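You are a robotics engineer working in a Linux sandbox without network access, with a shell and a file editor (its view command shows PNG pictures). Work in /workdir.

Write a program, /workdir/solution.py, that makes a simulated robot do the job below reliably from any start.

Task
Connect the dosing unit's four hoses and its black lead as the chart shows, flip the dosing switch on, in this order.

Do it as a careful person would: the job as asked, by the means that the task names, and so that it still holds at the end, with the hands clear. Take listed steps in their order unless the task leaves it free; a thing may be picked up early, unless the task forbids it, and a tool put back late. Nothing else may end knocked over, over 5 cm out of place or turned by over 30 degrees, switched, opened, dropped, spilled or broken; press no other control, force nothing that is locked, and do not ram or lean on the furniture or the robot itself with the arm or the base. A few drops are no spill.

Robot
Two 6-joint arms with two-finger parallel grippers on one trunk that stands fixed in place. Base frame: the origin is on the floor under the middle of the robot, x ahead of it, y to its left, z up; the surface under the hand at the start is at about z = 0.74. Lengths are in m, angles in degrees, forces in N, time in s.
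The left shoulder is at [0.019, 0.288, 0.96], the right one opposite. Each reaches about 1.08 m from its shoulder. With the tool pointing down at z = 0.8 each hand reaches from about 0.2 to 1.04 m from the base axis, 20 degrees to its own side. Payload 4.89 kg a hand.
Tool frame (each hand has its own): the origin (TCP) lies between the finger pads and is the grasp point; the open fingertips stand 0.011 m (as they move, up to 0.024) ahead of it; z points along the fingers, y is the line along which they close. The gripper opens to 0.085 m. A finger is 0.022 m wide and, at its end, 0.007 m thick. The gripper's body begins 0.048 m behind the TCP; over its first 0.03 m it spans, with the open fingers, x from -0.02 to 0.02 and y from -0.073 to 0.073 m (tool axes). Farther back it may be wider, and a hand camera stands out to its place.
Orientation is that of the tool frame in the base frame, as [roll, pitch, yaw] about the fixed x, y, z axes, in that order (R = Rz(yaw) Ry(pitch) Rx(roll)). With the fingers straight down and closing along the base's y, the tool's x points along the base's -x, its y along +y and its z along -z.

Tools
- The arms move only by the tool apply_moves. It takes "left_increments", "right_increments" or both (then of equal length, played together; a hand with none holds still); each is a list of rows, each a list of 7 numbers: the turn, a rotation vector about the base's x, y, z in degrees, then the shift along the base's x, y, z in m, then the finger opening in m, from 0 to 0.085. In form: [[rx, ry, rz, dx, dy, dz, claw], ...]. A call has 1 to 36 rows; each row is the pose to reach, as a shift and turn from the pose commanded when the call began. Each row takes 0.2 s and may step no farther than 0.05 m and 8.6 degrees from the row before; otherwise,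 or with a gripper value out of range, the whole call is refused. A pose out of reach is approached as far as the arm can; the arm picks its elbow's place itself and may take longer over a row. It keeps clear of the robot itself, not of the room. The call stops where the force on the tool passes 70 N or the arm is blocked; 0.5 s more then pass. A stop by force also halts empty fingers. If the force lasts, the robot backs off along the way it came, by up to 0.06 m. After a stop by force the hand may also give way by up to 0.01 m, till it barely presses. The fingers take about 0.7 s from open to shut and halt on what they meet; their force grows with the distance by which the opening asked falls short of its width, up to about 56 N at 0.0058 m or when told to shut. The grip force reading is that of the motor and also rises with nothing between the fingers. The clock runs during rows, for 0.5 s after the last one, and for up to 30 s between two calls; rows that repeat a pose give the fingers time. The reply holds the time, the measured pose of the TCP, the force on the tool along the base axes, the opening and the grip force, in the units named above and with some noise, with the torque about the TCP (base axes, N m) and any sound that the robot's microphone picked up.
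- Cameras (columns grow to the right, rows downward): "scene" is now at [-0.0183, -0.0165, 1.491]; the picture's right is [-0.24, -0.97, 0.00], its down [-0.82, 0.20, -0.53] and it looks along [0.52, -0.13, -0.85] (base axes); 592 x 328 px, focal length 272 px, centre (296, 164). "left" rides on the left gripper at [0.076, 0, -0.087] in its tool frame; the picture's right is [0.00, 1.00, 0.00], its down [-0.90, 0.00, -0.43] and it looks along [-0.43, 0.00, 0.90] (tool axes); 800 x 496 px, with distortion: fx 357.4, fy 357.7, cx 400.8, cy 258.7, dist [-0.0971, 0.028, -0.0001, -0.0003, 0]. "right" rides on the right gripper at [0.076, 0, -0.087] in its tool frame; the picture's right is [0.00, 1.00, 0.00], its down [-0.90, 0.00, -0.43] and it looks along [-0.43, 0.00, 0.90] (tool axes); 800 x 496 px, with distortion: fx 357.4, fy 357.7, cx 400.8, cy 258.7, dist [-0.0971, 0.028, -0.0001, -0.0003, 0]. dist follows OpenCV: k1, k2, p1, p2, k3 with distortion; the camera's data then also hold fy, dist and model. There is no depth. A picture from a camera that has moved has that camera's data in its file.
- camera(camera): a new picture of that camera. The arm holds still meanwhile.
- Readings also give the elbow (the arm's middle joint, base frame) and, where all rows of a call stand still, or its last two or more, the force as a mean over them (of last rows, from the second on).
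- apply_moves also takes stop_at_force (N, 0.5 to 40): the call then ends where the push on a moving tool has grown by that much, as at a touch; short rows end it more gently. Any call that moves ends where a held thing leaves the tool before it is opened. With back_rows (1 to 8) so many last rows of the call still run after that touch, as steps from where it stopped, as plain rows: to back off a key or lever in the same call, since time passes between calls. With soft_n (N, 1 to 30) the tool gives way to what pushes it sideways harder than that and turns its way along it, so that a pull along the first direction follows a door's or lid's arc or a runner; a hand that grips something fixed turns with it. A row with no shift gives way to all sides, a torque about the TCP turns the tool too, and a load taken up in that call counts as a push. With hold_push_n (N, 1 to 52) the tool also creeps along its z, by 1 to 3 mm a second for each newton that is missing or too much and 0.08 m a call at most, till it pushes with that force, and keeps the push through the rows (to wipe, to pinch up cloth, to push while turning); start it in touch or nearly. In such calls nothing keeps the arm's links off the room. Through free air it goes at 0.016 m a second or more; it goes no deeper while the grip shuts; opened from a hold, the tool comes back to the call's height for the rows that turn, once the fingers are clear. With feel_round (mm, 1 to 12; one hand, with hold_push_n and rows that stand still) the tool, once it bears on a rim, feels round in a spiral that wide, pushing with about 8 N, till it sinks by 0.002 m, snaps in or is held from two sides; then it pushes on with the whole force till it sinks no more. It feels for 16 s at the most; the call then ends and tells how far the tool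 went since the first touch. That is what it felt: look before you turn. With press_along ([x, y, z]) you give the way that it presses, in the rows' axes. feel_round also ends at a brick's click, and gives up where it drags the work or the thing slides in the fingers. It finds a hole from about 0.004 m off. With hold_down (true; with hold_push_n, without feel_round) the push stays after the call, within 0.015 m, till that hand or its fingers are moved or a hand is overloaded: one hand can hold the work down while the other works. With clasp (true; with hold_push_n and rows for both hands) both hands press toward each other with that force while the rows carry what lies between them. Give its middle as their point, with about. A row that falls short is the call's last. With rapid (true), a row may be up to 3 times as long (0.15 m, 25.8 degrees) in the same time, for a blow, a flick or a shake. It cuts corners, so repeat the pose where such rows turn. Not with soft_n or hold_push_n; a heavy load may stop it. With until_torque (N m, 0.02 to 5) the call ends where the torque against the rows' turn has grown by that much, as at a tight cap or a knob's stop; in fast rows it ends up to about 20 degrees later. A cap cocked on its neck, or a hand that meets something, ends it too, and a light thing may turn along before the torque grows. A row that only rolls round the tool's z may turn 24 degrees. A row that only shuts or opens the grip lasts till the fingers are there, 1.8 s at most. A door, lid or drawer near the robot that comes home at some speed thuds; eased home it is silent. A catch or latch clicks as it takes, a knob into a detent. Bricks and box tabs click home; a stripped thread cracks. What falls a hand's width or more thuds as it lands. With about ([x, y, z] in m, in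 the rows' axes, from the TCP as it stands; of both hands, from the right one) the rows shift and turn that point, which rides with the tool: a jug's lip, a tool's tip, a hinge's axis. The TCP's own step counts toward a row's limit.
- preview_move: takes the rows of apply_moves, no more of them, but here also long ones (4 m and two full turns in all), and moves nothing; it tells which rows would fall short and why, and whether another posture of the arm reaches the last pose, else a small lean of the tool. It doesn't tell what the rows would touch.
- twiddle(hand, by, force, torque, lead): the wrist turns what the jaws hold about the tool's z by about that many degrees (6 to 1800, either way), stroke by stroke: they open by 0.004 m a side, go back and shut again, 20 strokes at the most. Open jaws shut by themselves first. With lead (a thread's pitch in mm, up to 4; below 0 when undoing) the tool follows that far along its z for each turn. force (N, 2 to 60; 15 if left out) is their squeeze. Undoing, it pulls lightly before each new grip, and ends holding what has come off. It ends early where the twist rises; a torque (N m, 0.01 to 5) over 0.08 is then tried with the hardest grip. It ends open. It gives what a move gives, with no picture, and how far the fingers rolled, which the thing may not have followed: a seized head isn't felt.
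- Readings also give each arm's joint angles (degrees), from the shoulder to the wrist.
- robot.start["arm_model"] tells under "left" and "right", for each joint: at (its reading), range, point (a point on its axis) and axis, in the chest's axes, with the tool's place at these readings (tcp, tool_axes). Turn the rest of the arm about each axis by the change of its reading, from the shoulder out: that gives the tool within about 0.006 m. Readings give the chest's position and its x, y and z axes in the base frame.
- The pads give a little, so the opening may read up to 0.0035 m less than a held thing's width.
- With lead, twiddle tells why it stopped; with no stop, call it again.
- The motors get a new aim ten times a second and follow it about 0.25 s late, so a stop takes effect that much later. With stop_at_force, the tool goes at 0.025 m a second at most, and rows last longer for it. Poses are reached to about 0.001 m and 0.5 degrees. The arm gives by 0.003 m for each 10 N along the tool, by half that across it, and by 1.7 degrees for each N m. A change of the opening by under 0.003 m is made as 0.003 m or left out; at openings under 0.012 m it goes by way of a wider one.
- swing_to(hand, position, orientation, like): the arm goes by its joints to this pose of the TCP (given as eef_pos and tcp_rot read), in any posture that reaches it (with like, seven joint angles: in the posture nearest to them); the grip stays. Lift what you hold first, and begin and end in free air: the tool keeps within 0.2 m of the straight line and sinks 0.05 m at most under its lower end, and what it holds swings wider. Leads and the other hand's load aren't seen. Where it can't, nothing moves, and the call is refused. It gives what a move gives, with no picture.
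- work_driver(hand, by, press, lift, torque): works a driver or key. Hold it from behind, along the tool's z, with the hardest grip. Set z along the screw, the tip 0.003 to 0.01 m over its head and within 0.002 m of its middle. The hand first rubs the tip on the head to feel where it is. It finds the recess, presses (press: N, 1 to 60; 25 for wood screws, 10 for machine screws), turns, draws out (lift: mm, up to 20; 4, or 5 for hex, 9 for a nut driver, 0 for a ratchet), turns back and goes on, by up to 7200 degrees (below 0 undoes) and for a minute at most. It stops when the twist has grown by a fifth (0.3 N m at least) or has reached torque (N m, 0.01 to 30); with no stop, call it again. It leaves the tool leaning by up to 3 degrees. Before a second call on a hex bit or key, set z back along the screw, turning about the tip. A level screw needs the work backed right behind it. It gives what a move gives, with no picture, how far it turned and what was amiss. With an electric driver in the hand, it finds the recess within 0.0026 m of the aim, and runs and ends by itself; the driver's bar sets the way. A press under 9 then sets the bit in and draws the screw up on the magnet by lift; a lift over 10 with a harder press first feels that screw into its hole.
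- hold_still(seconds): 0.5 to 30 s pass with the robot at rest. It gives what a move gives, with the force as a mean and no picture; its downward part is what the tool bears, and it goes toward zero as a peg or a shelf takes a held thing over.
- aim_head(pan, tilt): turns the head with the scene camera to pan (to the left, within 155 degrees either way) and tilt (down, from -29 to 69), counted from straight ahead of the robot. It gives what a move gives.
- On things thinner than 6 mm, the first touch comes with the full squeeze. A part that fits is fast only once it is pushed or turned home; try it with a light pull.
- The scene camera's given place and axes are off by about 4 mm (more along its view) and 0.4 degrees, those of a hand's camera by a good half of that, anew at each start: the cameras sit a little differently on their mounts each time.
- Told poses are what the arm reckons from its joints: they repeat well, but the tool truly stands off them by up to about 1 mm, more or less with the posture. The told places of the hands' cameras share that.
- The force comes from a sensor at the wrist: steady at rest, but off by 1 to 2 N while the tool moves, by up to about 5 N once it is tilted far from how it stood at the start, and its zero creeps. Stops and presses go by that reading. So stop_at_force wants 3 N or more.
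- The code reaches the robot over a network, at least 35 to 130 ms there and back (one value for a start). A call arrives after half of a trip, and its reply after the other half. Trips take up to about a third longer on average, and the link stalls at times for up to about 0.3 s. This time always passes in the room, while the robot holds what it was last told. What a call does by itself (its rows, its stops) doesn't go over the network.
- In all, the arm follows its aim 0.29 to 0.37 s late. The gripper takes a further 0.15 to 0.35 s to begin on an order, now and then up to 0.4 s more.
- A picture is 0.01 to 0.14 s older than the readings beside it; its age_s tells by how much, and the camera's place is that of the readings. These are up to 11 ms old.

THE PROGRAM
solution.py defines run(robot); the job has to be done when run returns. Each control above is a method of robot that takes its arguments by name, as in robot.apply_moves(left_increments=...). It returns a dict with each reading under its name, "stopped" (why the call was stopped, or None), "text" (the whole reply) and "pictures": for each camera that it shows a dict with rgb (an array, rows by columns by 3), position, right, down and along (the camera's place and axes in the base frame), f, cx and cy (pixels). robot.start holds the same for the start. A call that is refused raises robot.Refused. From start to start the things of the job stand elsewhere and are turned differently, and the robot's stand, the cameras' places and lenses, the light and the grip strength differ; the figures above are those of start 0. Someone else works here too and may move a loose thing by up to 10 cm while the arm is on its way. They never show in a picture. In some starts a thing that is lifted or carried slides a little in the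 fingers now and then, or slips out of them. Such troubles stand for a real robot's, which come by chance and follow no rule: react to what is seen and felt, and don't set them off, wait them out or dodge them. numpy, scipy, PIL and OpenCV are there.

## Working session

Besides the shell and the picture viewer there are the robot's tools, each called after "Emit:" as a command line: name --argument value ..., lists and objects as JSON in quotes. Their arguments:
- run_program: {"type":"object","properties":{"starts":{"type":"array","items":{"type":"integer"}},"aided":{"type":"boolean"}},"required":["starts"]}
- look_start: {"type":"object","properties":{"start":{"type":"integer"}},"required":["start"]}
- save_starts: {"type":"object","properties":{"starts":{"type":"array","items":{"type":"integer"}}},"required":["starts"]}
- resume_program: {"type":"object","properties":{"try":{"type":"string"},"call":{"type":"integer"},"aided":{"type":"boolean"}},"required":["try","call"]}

Start 0 reads:
clock: 0.0
left_eef_pos: [0.5459, 0.1266, 1.1172]
left_tcp_rot: [180.0, 0.0, 180.0]
left_force: [0.0, 0.0, 0.0]
left_moment: [0.0, 0.0, 0.0]
left_grip_width: 0.0851
left_grip_force: 0.1
left_joint angles: [17.5, 8.2, 0.0, 85.0, 93.1, 90.0, 17.5]
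left_elbow: [0.1148, 0.395, 1.3811]
right_eef_pos: [0.4679, -0.3088, 1.2164]
right_tcp_rot: [-180.0, 0.0, 180.0]
right_force: [0.0, 0.0, 0.0]
right_moment: [0.0, 0.0, 0.0]
right_grip_width: 0.0851
right_grip_force: 0.1
right_joint angles: [-3.2, -11.2, 0.0, 89.2, 78.0, 90.0, -3.2]
right_elbow: [-0.022, -0.4081, 1.377]
chest position: [-0.0001, 0.0001, 0.9602]
chest axes: [[1.0, 0.0, 0.0], [0.0, 1.0, 0.0], [0.0, 0.0, 1.0]]
head pan, tilt: [-13.7, 57.9]
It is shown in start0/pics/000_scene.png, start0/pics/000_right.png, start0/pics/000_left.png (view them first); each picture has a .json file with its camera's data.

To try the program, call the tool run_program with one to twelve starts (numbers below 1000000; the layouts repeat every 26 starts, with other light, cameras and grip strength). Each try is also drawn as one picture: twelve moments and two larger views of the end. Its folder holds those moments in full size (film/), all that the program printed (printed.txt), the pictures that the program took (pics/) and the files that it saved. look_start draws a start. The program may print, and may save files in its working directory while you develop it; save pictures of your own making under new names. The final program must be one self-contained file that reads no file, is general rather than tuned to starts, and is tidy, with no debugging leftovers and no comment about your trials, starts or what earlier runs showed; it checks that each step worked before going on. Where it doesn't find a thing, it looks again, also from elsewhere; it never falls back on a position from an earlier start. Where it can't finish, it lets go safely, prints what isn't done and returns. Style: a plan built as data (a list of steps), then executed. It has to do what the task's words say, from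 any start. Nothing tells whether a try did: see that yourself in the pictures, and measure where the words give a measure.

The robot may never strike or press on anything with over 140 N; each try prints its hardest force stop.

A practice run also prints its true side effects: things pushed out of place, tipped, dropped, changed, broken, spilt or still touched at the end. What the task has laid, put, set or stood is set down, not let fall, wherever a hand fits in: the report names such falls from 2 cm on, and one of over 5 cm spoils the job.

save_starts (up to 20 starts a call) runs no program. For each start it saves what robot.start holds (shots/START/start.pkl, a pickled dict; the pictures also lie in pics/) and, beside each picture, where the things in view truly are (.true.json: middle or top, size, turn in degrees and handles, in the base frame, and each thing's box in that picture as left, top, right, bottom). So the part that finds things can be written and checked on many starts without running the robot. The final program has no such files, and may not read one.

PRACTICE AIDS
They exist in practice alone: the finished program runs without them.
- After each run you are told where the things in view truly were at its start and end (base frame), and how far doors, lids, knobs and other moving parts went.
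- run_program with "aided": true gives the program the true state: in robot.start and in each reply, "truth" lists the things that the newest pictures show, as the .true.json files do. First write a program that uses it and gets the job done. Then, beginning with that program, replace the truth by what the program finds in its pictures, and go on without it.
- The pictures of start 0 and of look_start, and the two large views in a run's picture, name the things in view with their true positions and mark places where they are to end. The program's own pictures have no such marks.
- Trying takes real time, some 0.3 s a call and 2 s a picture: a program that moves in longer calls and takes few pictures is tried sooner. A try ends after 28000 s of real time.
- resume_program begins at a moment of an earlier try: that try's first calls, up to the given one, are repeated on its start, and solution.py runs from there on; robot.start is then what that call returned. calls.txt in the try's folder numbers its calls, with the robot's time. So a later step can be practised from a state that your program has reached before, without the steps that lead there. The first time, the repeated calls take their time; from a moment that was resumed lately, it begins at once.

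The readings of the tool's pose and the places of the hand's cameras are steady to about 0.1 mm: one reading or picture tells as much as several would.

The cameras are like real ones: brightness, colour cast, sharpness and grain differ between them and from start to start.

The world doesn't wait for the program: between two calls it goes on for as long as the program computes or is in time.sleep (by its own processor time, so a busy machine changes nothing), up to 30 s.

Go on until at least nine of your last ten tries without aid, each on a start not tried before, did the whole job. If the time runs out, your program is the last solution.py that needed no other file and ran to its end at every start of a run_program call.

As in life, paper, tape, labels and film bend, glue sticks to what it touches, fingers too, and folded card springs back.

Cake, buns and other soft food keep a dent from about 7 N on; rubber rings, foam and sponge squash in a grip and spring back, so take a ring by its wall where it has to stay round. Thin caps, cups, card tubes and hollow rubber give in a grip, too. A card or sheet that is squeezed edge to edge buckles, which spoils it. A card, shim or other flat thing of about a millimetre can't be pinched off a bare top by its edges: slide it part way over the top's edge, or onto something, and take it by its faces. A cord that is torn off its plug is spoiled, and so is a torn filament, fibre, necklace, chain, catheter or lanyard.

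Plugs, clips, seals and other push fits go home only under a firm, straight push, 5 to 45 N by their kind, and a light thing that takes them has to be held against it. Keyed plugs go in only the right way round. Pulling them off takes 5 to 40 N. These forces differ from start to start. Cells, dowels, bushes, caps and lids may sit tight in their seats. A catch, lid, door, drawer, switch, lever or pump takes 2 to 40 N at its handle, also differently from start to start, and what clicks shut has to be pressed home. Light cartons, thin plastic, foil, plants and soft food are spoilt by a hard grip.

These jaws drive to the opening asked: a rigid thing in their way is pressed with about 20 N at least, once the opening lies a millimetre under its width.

```bash
cd /workdir; ls -laR . | head -50; cat start0/pics/*.json; nproc; free -g; python3 -c "import cv2, scipy, numpy; print(cv2.__version__, scipy.__version__, numpy.__version__)"; pip list 2>/dev/null
```

```text
.:
total 16
drwxr-xr-x  4 agent agent 4096 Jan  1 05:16 .
drwxr-xr-x 22 root  root  4096 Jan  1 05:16 ..
drwxr-xr-x  2 agent agent 4096 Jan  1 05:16 pics
drwxr-xr-x  3 agent agent 4096 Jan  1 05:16 start0

./pics:
total 8
drwxr-xr-x 2 agent agent 4096 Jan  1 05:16 .
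drwxr-xr-x 4 agent agent 4096 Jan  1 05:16 ..

./start0:
total 12
drwxr-xr-x 3 agent agent 4096 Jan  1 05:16 .
drwxr-xr-x 4 agent agent 4096 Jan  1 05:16 ..
drwxr-xr-x 2 agent agent 4096 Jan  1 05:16 pics

./start0/pics:
total 1412
drwxr-xr-x 2 agent agent   4096 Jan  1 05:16 .
drwxr-xr-x 3 agent agent   4096 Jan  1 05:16 ..
-rw-r--r-- 1 agent agent    276 Jan  1  1970 000_left.json
-rw-r--r-- 1 agent agent 468672 Jan  1  1970 000_left.png
-rw-r--r-- 1 agent agent    277 Jan  1  1970 000_right.json
-rw-r--r-- 1 agent agent 603623 Jan  1  1970 000_right.png
-rw-r--r-- 1 agent agent    200 Jan  1  1970 000_scene.json
-rw-r--r-- 1 agent agent 345300 Jan  1  1970 000_scene.png
{"position": [0.4686, 0.1263, 1.2043], "right": [-0.0012, 1.0, -0.0007], "down": [0.9027, 0.0014, 0.4304], "along": [0.4304, -0.0001, -0.9027], "f": 357.4, "cx": 400.8, "cy": 258.7, "fy": 357.7, "dist": [-0.0971, 0.028, -0.0001, -0.0003, 0], "model": "radial", "age_s": 0.044}{"position": [0.3918, -0.3097, 1.3036], "right": [-0.0013, 1.0, -0.0008], "down": [0.9027, 0.0016, 0.4302], "along": [0.4302, -0.0002, -0.9027], "f": 357.4, "cx": 400.8, "cy": 258.7, "fy": 357.7, "dist": [-0.0971, 0.028, -0.0001, -0.0003, 0], "model": "radial", "age_s": 0.032}{"position": [-0.0183, -0.0165, 1.491], "right": [-0.2368, -0.9715, 0.0], "down": [-0.8228, 0.2006, -0.5317], "along": [0.5166, -0.1259, -0.8469], "f": 272.0, "cx": 296.0, "cy": 164.0, "age_s": 0.036}2
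               total        used        free      shared  buff/cache   available
Mem:               3           0           3           0           0           3
Swap:              0           0           0
4.12.0 1.16.1 2.3.5
```

View /workdir/start0/pics/000_scene.png

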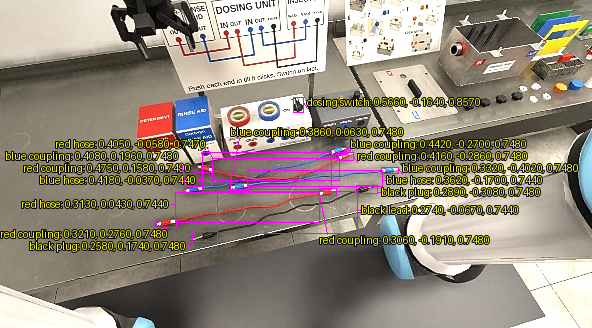

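View /workdir/start0/pics/000_right.png

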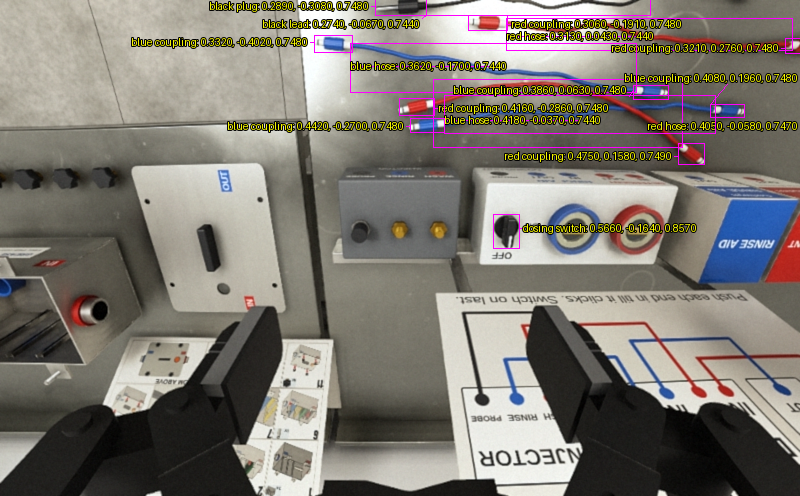

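View /workdir/start0/pics/000_left.png

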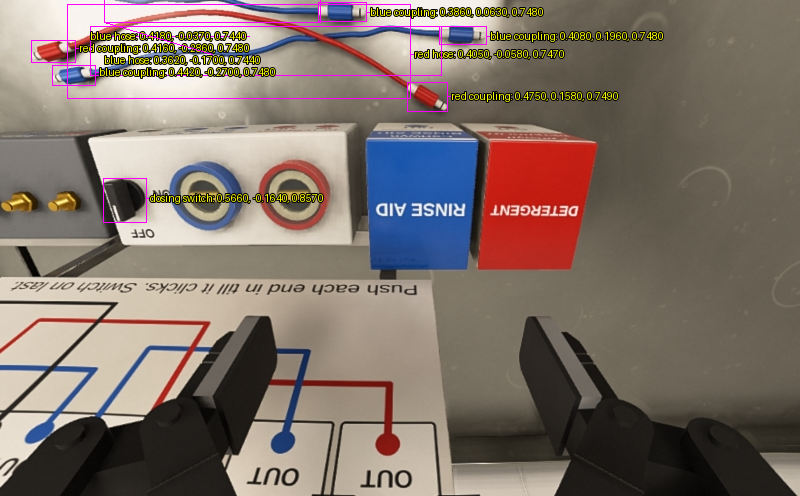

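Emit:
save_starts --starts '[0,1,2,3,4,5,6,7,8,9,10,11,12]'

```text
shots/0: start.pkl, pics/000_scene.true.json, pics/000_right.true.json, pics/000_left.true.json
shots/1: start.pkl, pics/000_scene.true.json, pics/000_right.true.json, pics/000_left.true.json
shots/2: start.pkl, pics/000_scene.true.json, pics/000_right.true.json, pics/000_left.true.json
shots/3: start.pkl, pics/000_scene.true.json, pics/000_right.true.json, pics/000_left.true.json
shots/4: start.pkl, pics/000_scene.true.json, pics/000_right.true.json, pics/000_left.true.json
shots/5: start.pkl, pics/000_scene.true.json, pics/000_right.true.json, pics/000_left.true.json
shots/6: start.pkl, pics/000_scene.true.json, pics/000_right.true.json, pics/000_left.true.json
shots/7: start.pkl, pics/000_scene.true.json, pics/000_right.true.json, pics/000_left.true.json
shots/8: start.pkl, pics/000_scene.true.json, pics/000_right.true.json, pics/000_left.true.json
shots/9: start.pkl, pics/000_scene.true.json, pics/000_right.true.json, pics/000_left.true.json
shots/10: start.pkl, pics/000_scene.true.json, pics/000_right.true.json, pics/000_left.true.json
shots/11: start.pkl, pics/000_scene.true.json, pics/000_right.true.json, pics/000_left.true.json
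shots/12: start.pkl, pics/000_scene.true.json, pics/000_right.true.json, pics/000_left.true.json
```

Emit:
look_start --start 1

```text
clock: 0.0
left_eef_pos: [0.4568, 0.1291, 1.2]
left_tcp_rot: [-179.9, 0.0, -180.0]
left_force: [0.0, 0.0, 0.0]
left_moment: [0.0, 0.0, 0.0]
left_grip_width: 0.0851
left_grip_force: 0.1
left_joint angles: [20.4, -2.0, 0.0, 83.7, 81.7, 89.9, 20.4]
left_elbow: [0.0431, 0.419, 1.3851]
right_eef_pos: [0.5195, -0.2098, 1.1359]
right_tcp_rot: [180.0, 0.0, -180.0]
right_force: [0.0, 0.0, 0.0]
right_moment: [0.0, 0.0, 0.0]
right_grip_width: 0.0851
right_grip_force: 0.0
right_joint angles: [9.2, -0.7, 0.0, 91.7, 91.1, 90.0, 9.2]
right_elbow: [0.0539, -0.4141, 1.3849]
chest position: [0.0001, 0.0, 0.9599]
chest axes: [[1.0, 0.0, 0.0], [0.0, 1.0, 0.0], [0.0, 0.0, 1.0]]
head pan, tilt: [-8.2, 58.5]
pictures: runs/002_start1/pics/000_scene.png, runs/002_start1/pics/000_right.png, runs/002_start1/pics/000_left.png
```

```bash
cd /workdir; cat shots/0/pics/000_scene.true.json; echo; python3 -c "
import pickle
d=pickle.load(open('shots/0/start.pkl','rb'))
for k,v in d.items():
    if k=='pictures':
        for c,p in v.items(): print(c,{a:(b if a!='rgb' else b.shape) for a,b in p.items()})
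    else: print(k,v)
"; ls shots/0/pics
```

```text
{"time_s": 0.0, "things": [{"name": "red hose", "centre": [0.405, -0.058, 0.747], "corners": [[0.411, -0.263, 0.748], [0.411, -0.263, 0.748], [0.464, 0.138, 0.748], [0.464, 0.138, 0.748]], "top_z": 0.751, "box": [212, 158, 339, 180]}, {"name": "red coupling", "centre": [0.475, 0.158, 0.749], "size": [0.017, 0.017, 0.051], "yaw": 153.0, "tilt": 93, "foot_top_z": [0.737, 0.761], "box": [197, 165, 213, 172]}, {"name": "red coupling", "centre": [0.416, -0.286, 0.748], "size": [0.017, 0.017, 0.051], "yaw": 12.0, "tilt": 90, "foot_top_z": [0.738, 0.759], "box": [338, 152, 353, 160]}, {"name": "blue hose", "centre": [0.418, -0.037, 0.744], "corners": [[0.407, 0.172, 0.748], [0.439, -0.246, 0.748], [0.439, -0.246, 0.748], [0.407, 0.172, 0.748]], "top_z": 0.749, "box": [202, 152, 331, 189]}, {"name": "blue coupling", "centre": [0.408, 0.196, 0.748], "size": [0.017, 0.017, 0.051], "yaw": -1.0, "tilt": 90, "foot_top_z": [0.74, 0.757], "box": [185, 186, 203, 193]}, {"name": "blue coupling", "centre": [0.442, -0.27, 0.748], "size": [0.017, 0.017, 0.051], "yaw": 11.0, "tilt": 90, "foot_top_z": [0.74, 0.757], "box": [331, 147, 346, 154]}, {"name": "red hose", "centre": [0.313, 0.043, 0.744], "corners": [[0.307, -0.167, 0.748], [0.307, -0.167, 0.748], [0.321, 0.253, 0.748], [0.321, 0.253, 0.748]], "top_z": 0.749, "box": [175, 192, 319, 222]}, {"name": "red coupling", "centre": [0.321, 0.276, 0.748], "size": [0.017, 0.017, 0.051], "yaw": -2.0, "tilt": 90, "foot_top_z": [0.74, 0.757], "box": [156, 219, 176, 227]}, {"name": "red coupling", "centre": [0.306, -0.191, 0.748], "size": [0.017, 0.017, 0.051], "yaw": 178.0, "tilt": 90, "foot_top_z": [0.74, 0.757], "box": [319, 188, 336, 195]}, {"name": "blue hose", "centre": [0.362, -0.17, 0.744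], "corners": [[0.335, -0.378, 0.748], [0.335, -0.378, 0.748], [0.385, 0.039, 0.748], [0.385, 0.039, 0.748]], "top_z": 0.749, "box": [247, 170, 382, 186]}, {"name": "blue coupling", "centre": [0.386, 0.063, 0.748], "size": [0.017, 0.017, 0.051], "yaw": -2.0, "tilt": 90, "foot_top_z": [0.74, 0.757], "box": [230, 183, 248, 190]}, {"name": "blue coupling", "centre": [0.332, -0.402, 0.748], "size": [0.017, 0.017, 0.051], "yaw": 173.0, "tilt": 90, "foot_top_z": [0.74, 0.757], "box": [381, 167, 398, 173]}, {"name": "black lead", "centre": [0.274, -0.067, 0.744], "corners": [[0.26, 0.142, 0.748], [0.287, -0.277, 0.748], [0.287, -0.277, 0.748], [0.26, 0.142, 0.748]], "top_z": 0.749, "box": [217, 191, 357, 233]}, {"name": "black plug", "centre": [0.258, 0.174, 0.748], "size": [0.017, 0.017, 0.067], "yaw": -176.0, "tilt": 90, "foot_top_z": [0.74, 0.757], "box": [192, 231, 217, 241]}, {"name": "black plug", "centre": [0.289, -0.308, 0.748], "size": [0.017, 0.017, 0.067], "yaw": 4.0, "tilt": 90, "foot_top_z": [0.74, 0.757], "box": [356, 185, 377, 193]}, {"name": "dosing switch", "centre": [0.566, -0.164, 0.857], "handles": [[0.565, -0.164, 0.862]], "moves": "turns", "axis": [0.0, 0.0, 1.0], "pivot": [0.565, -0.164, 0.846], "now": 0.0, "shut_open": [0.0, 90.0], "box": [293, 97, 303, 112]}]}
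stopped None
text clock: 0.0
left_eef_pos: [0.5459, 0.1266, 1.1172]
left_tcp_rot: [180.0, 0.0, 180.0]
left_force: [0.0, 0.0, 0.0]
left_moment: [0.0, 0.0, 0.0]
left_grip_width: 0.0851
left_grip_force: 0.1
left_joint angles: [17.5, 8.2, 0.0, 85.0, 93.1, 90.0, 17.5]
left_elbow: [0.1148, 0.395, 1.3811]
right_eef_pos: [0.4679, -0.3088, 1.2164]
right_tcp_rot: [-180.0, 0.0, 180.0]
right_force: [0.0, 0.0, 0.0]
right_moment: [0.0, 0.0, 0.0]
right_grip_width: 0.0851
right_grip_force: 0.1
right_joint angles: [-3.2, -11.2, 0.0, 89.2, 78.0, 90.0, -3.2]
right_elbow: [-0.022, -0.4081, 1.377]
chest position: [-0.0001, 0.0001, 0.9602]
chest axes: [[1.0, 0.0, 0.0], [0.0, 1.0, 0.0], [0.0, 0.0, 1.0]]
head pan, tilt: [-13.7, 57.9]
clock 0.0
left_eef_pos [0.5459, 0.1266, 1.1172]
left_tcp_rot [180.0, 0.0, 180.0]
left_force [0.0, 0.0, 0.0]
left_moment [0.0, 0.0, 0.0]
left_grip_width 0.0851
left_grip_force 0.1
left_joint angles [17.5, 8.2, 0.0, 85.0, 93.1, 90.0, 17.5]
left_elbow [0.1148, 0.395, 1.3811]
right_eef_pos [0.4679, -0.3088, 1.2164]
right_tcp_rot [-180.0, 0.0, 180.0]
right_force [0.0, 0.0, 0.0]
right_moment [0.0, 0.0, 0.0]
right_grip_width 0.0851
right_grip_force 0.1
right_joint angles [-3.2, -11.2, 0.0, 89.2, 78.0, 90.0, -3.2]
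right_elbow [-0.022, -0.4081, 1.377]
chest position [-0.0001, 0.0001, 0.9602]
chest axes [[1.0, 0.0, 0.0], [0.0, 1.0, 0.0], [0.0, 0.0, 1.0]]
head pan, tilt [-13.7, 57.9]
scene {'position': array([-0.0183, -0.0165,  1.491 ]), 'right': array([-0.2368, -0.9715,  0.    ]), 'down': array([-0.8228,  0.2006, -0.5317]), 'along': array([ 0.5166, -0.1259, -0.8469]), 'f': 272.0, 'cx': 296.0, 'cy': 164.0, 'age_s': 0.036, 'rgb': (328, 592, 3)}
right {'position': array([ 0.3918, -0.3097,  1.3036]), 'right': array([-1.3e-03,  1.0e+00, -8.0e-04]), 'down': array([0.9027, 0.0016, 0.4302]), 'along': array([ 4.302e-01, -2.000e-04, -9.027e-01]), 'f': 357.4, 'cx': 400.8, 'cy': 258.7, 'fy': 357.7, 'dist': array([-0.0971,  0.028 , -0.0001, -0.0003,  0.    ]), 'model': 'radial', 'age_s': 0.032, 'rgb': (496, 800, 3)}
left {'position': array([0.4686, 0.1263, 1.2043]), 'right': array([-1.2e-03,  1.0e+00, -7.0e-04]), 'down': array([0.9027, 0.0014, 0.4304]), 'along': array([ 4.304e-01, -1.000e-04, -9.027e-01]), 'f': 357.4, 'cx': 400.8, 'cy': 258.7, 'fy': 357.7, 'dist': array([-0.0971,  0.028 , -0.0001, -0.0003,  0.    ]), 'model': 'radial', 'age_s': 0.044, 'rgb': (496, 800, 3)}
arm_model {'left': {'at': [17.46, 8.16, 0.0, 84.97, 93.14, 89.99, 17.47], 'range': [[-170.0, 170.0], [-95.0, 112.0], [0.0, 0.0], [2.0, 164.0], [-66.0, 273.0], [-170.0, 170.0], [-175.0, 175.0]], 'point': [[0.06, 0.42, 0.0], [0.0186, 0.2884, 0.0], [0.0186, 0.2884, 0.0], [0.1154, 0.3952, 0.4207], [0.4888, 0.2778, 0.3993], [0.4507, 0.1566, 0.3993], [0.5461, 0.1266, 0.2993]], 'axis': [[0.0, 0.0, -1.0], [0.3001, 0.9539, 0.0], [0.0, 0.0, 0.0], [0.3001, 0.9539, 0.0], [-0.3001, -0.9539, 0.0], [0.9539, -0.3001, 0.0001], [-0.0001, 0.0003, 1.0]], 'slides': [False, False, False, False, False, False, False], 'tcp': [0.5461, 0.1265, 0.1573],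 'tool_axes': [[-1.0, -0.0001, -0.0001], [-0.0001, 1.0, -0.0003], [0.0001, -0.0003, -1.0]]}, 'right': {'at': [-3.23, -11.19, 0.0, 89.2, 78.03, 90.03, -3.22], 'range': [[-170.0, 170.0], [-95.0, 112.0], [0.0, 0.0], [2.0, 164.0], [-66.0, 273.0], [-170.0, 170.0], [-175.0, 175.0]], 'point': [[0.06, -0.42, 0.0], [0.0678, -0.2822, 0.0], [0.0678, -0.2822, 0.0], [-0.022, -0.4084, 0.4169], [0.3609, -0.43, 0.4983], [0.368, -0.3032, 0.4983], [0.4679, -0.3088, 0.3984]], 'axis': [[0.0, 0.0, 1.0], [0.0563, 0.9984, 0.0], [0.0, 0.0, 0.0], [0.0563, 0.9984, 0.0], [-0.0563, -0.9984, 0.0], [-0.9984, 0.0563, -0.0003], [0.0002, -0.0005, -1.0]], 'slides': [False, False, False, False, False, False, False], 'tcp': [0.4679, -0.3089, 0.2563], 'tool_axes': [[-1.0, 0.0002, -0.0002], [0.0002, 1.0, -0.0005], [0.0002, -0.0005, -1.0]]}}
000_left.json
000_left.png
000_left.true.json
000_right.json
000_right.png
000_right.true.json
000_scene.json
000_scene.png
000_scene.true.json
```

Emit:
save_starts --starts '[13,14,15,16,17,18,19,20,21,22,23,24,25]'

```text
shots/13: start.pkl, pics/000_scene.true.json, pics/000_right.true.json, pics/000_left.true.json
shots/14: start.pkl, pics/000_scene.true.json, pics/000_right.true.json, pics/000_left.true.json
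shots/15: start.pkl, pics/000_scene.true.json, pics/000_right.true.json, pics/000_left.true.json
shots/16: start.pkl, pics/000_scene.true.json, pics/000_right.true.json, pics/000_left.true.json
shots/17: start.pkl, pics/000_scene.true.json, pics/000_right.true.json, pics/000_left.true.json
shots/18: start.pkl, pics/000_scene.true.json, pics/000_right.true.json, pics/000_left.true.json
shots/19: start.pkl, pics/000_scene.true.json, pics/000_right.true.json, pics/000_left.true.json
shots/20: start.pkl, pics/000_scene.true.json, pics/000_right.true.json, pics/000_left.true.json
shots/21: start.pkl, pics/000_scene.true.json, pics/000_right.true.json, pics/000_left.true.json
shots/22: start.pkl, pics/000_scene.true.json, pics/000_right.true.json, pics/000_left.true.json
shots/23: start.pkl, pics/000_scene.true.json, pics/000_right.true.json, pics/000_left.true.json
shots/24: start.pkl, pics/000_scene.true.json, pics/000_right.true.json, pics/000_left.true.json
shots/25: start.pkl, pics/000_scene.true.json, pics/000_right.true.json, pics/000_left.true.json
```

```bash
cd /workdir; mkdir -p v; cat > mont.py <<'E'
import cv2,sys,numpy as np
def mont(ims,cols,out,scale=1):
    ims=[cv2.imread(i) if isinstance(i,str) else i for i in ims]
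    h=max(i.shape[0] for i in ims); w=max(i.shape[1] for i in ims)
    rows=(len(ims)+cols-1)//cols
    M=np.zeros((rows*h,cols*w,3),np.uint8)
    for k,i in enumerate(ims):
        M[k//cols*h:k//cols*h+i.shape[0],k%cols*w:k%cols*w+i.shape[1]]=i
    if scale!=1: M=cv2.resize(M,None,fx=scale,fy=scale,interpolation=cv2.INTER_CUBIC if scale>1 else cv2.INTER_AREA)
    cv2.imwrite(out,M)
if __name__=='__main__':
    mont(sys.argv[4:],int(sys.argv[2]),sys.argv[1],float(sys.argv[3]))
E
python3 mont.py v/a.png 3 1 shots/{0..11}/pics/000_scene.png; python3 mont.py v/b.png 3 1 shots/{12..25}/pics/000_scene.png; python3 mont.py v/c.png 1 3 shots/0/pics/000_scene.png
```

```text
(no output)
```

View /workdir/v/a.png

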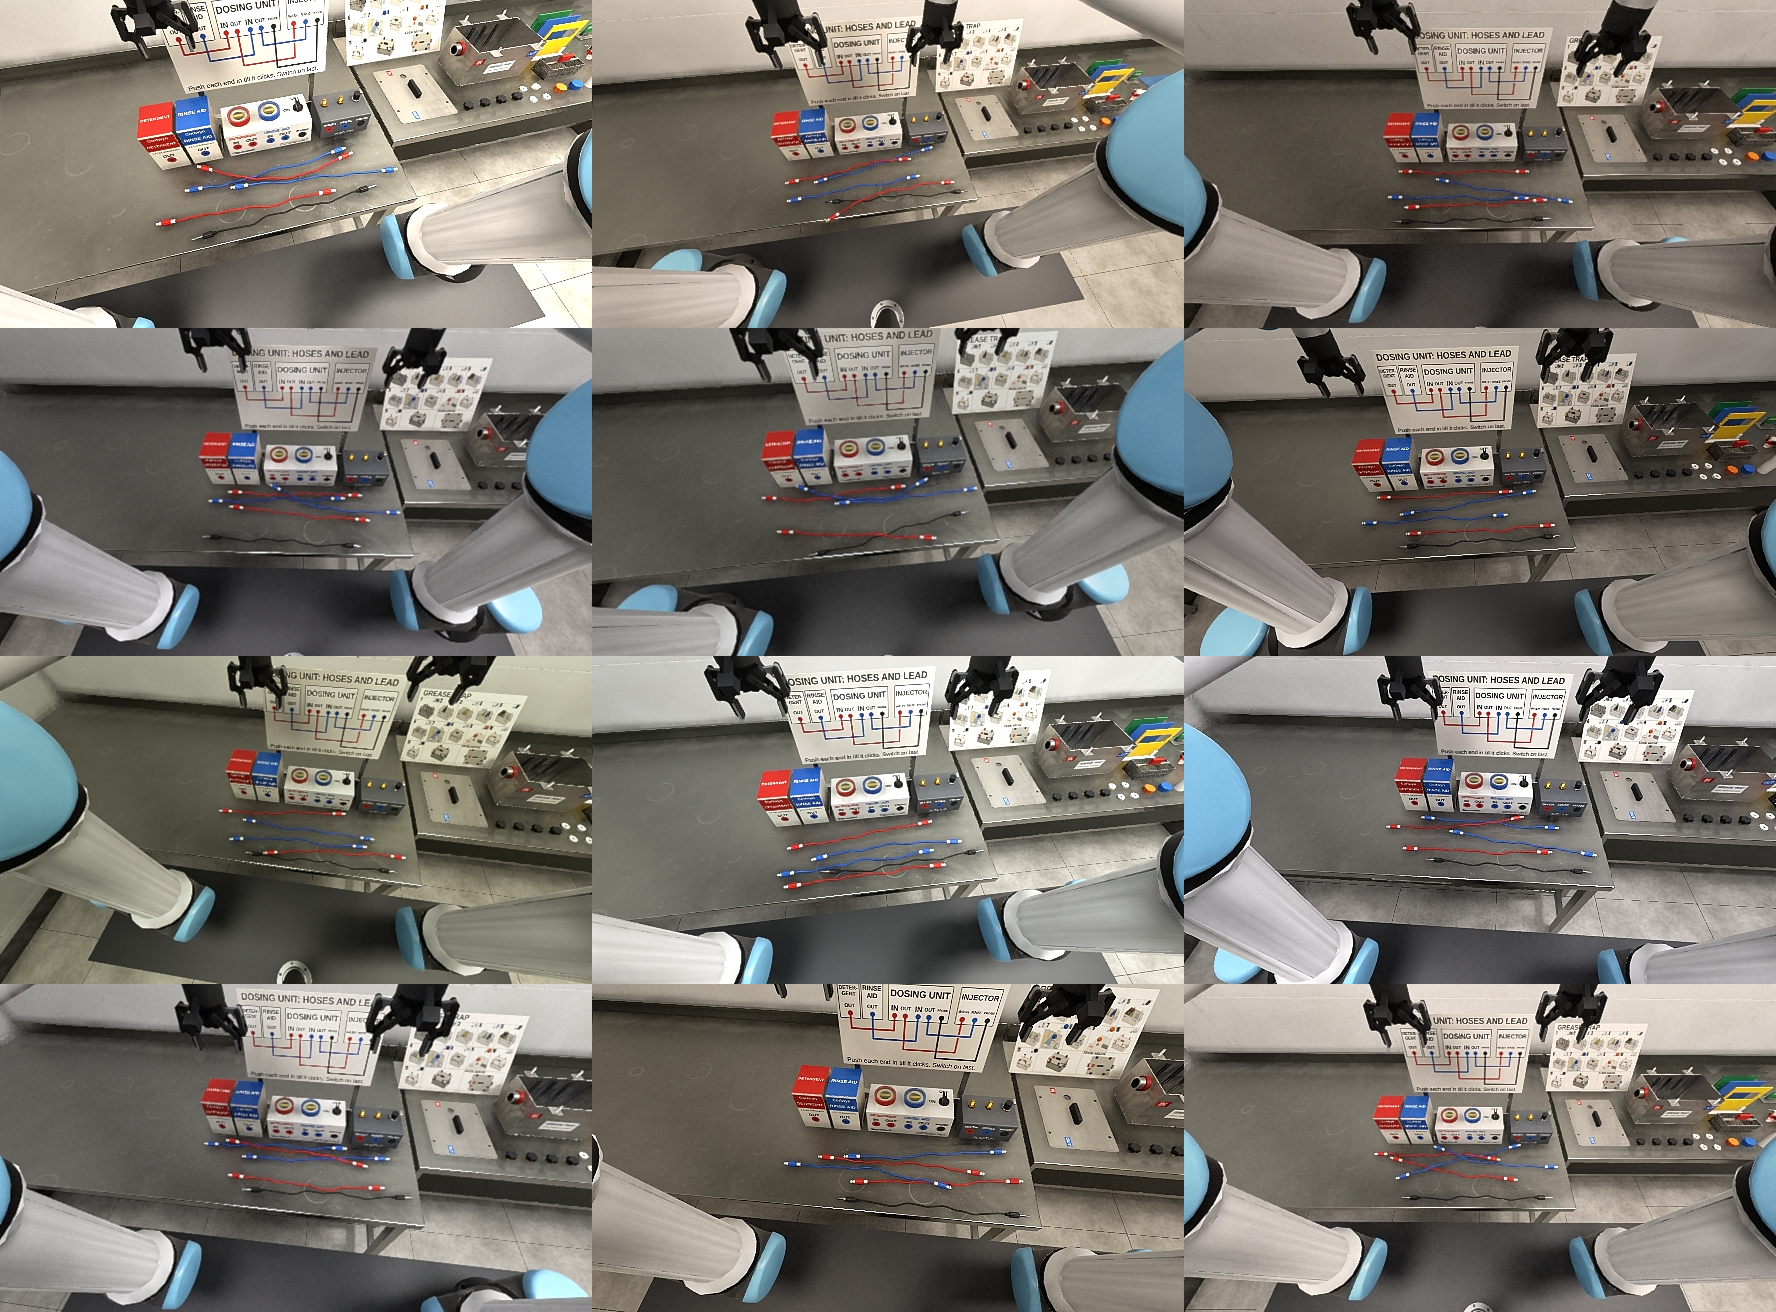

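View /workdir/v/b.png

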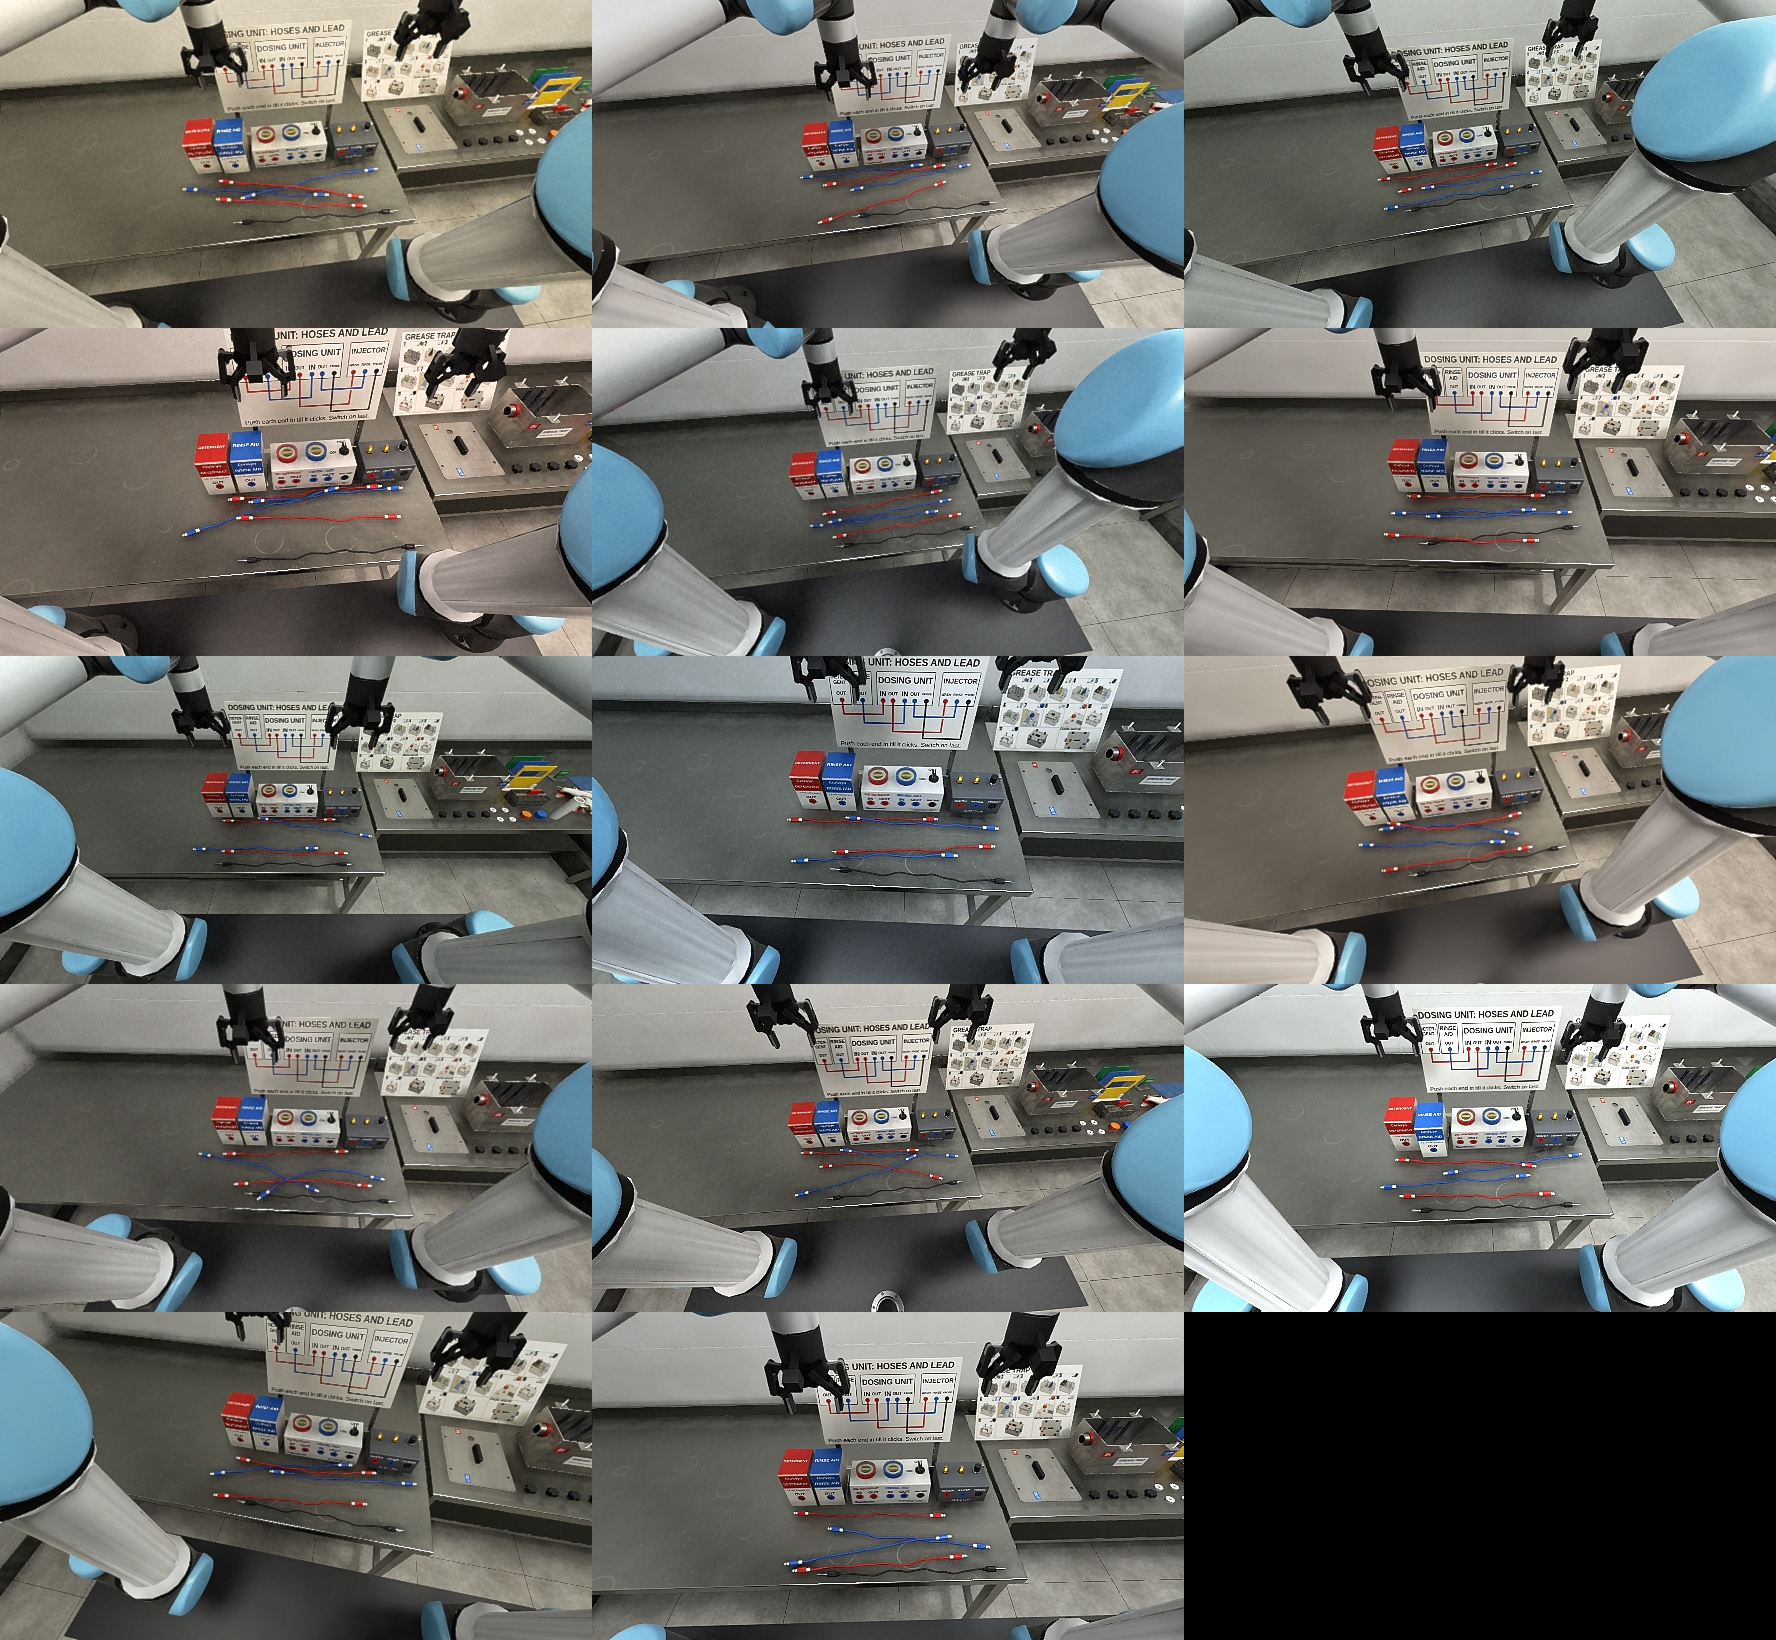

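View /workdir/v/c.png

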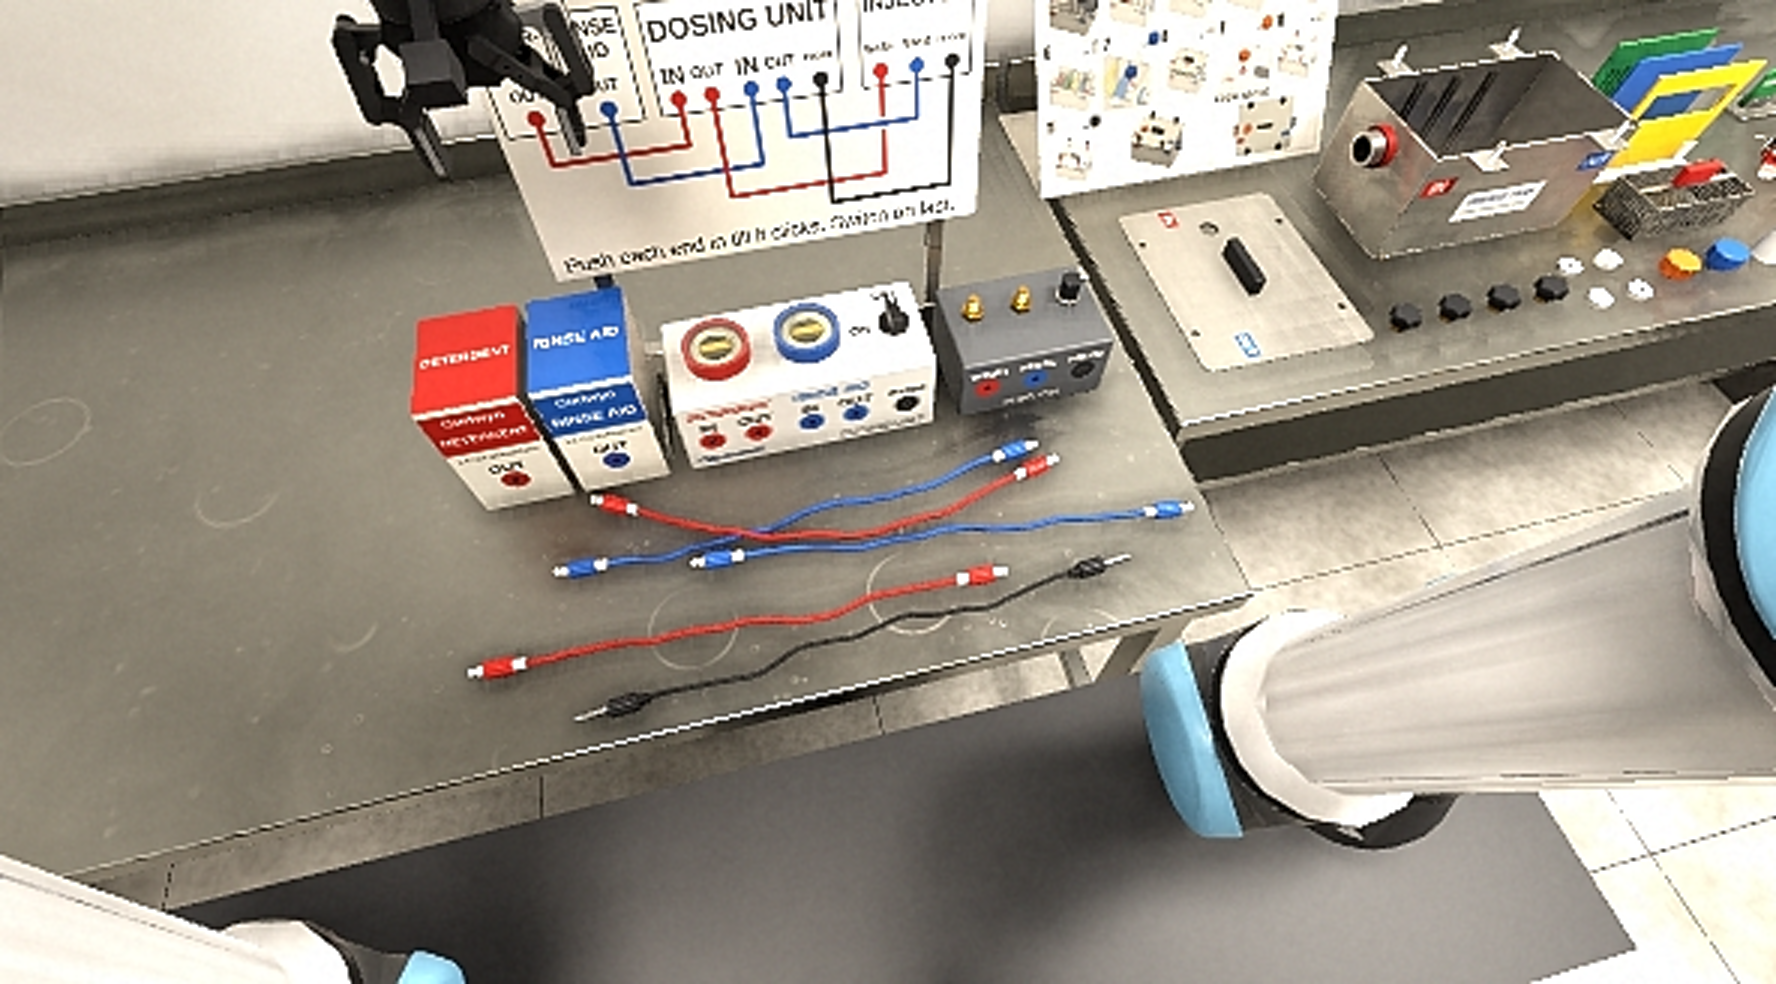

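```bash
cd /workdir; python3 -c "
import json,pickle
for s in range(26):
    t=json.load(open(f'shots/{s}/pics/000_scene.true.json'))['things']
    d=pickle.load(open(f'shots/{s}/start.pkl','rb'))
    print(s,d['left_eef_pos'],d['right_eef_pos'],d['chest position'],d['scene']['position'],round(d['scene']['f']),d['left']['f'],d['left']['rgb'].shape)
    print('   ',' | '.join(f\"{x['name'][:3]} {x['centre'][0]:.3f} {x['centre'][1]:.3f} {x['centre'][2]:.3f} {x['yaw']:.0f}\" for x in t if 'yaw' in x))
    print('   ',[(x['name'],x['centre'],x.get('handles'),x.get('pivot')) for x in t if 'yaw' not in x and 'hose' not in x['name'] and 'lead' not in x['name']])
"
```

```text
Traceback (most recent call last):
  File "<string>", line 6, in <module>
    print(s,d['left_eef_pos'],d['right_eef_pos'],d['chest position'],d['scene']['position'],round(d['scene']['f']),d['left']['f'],d['left']['rgb'].shape)
                                                                     ~^^^^^^^^^
KeyError: 'scene'
```

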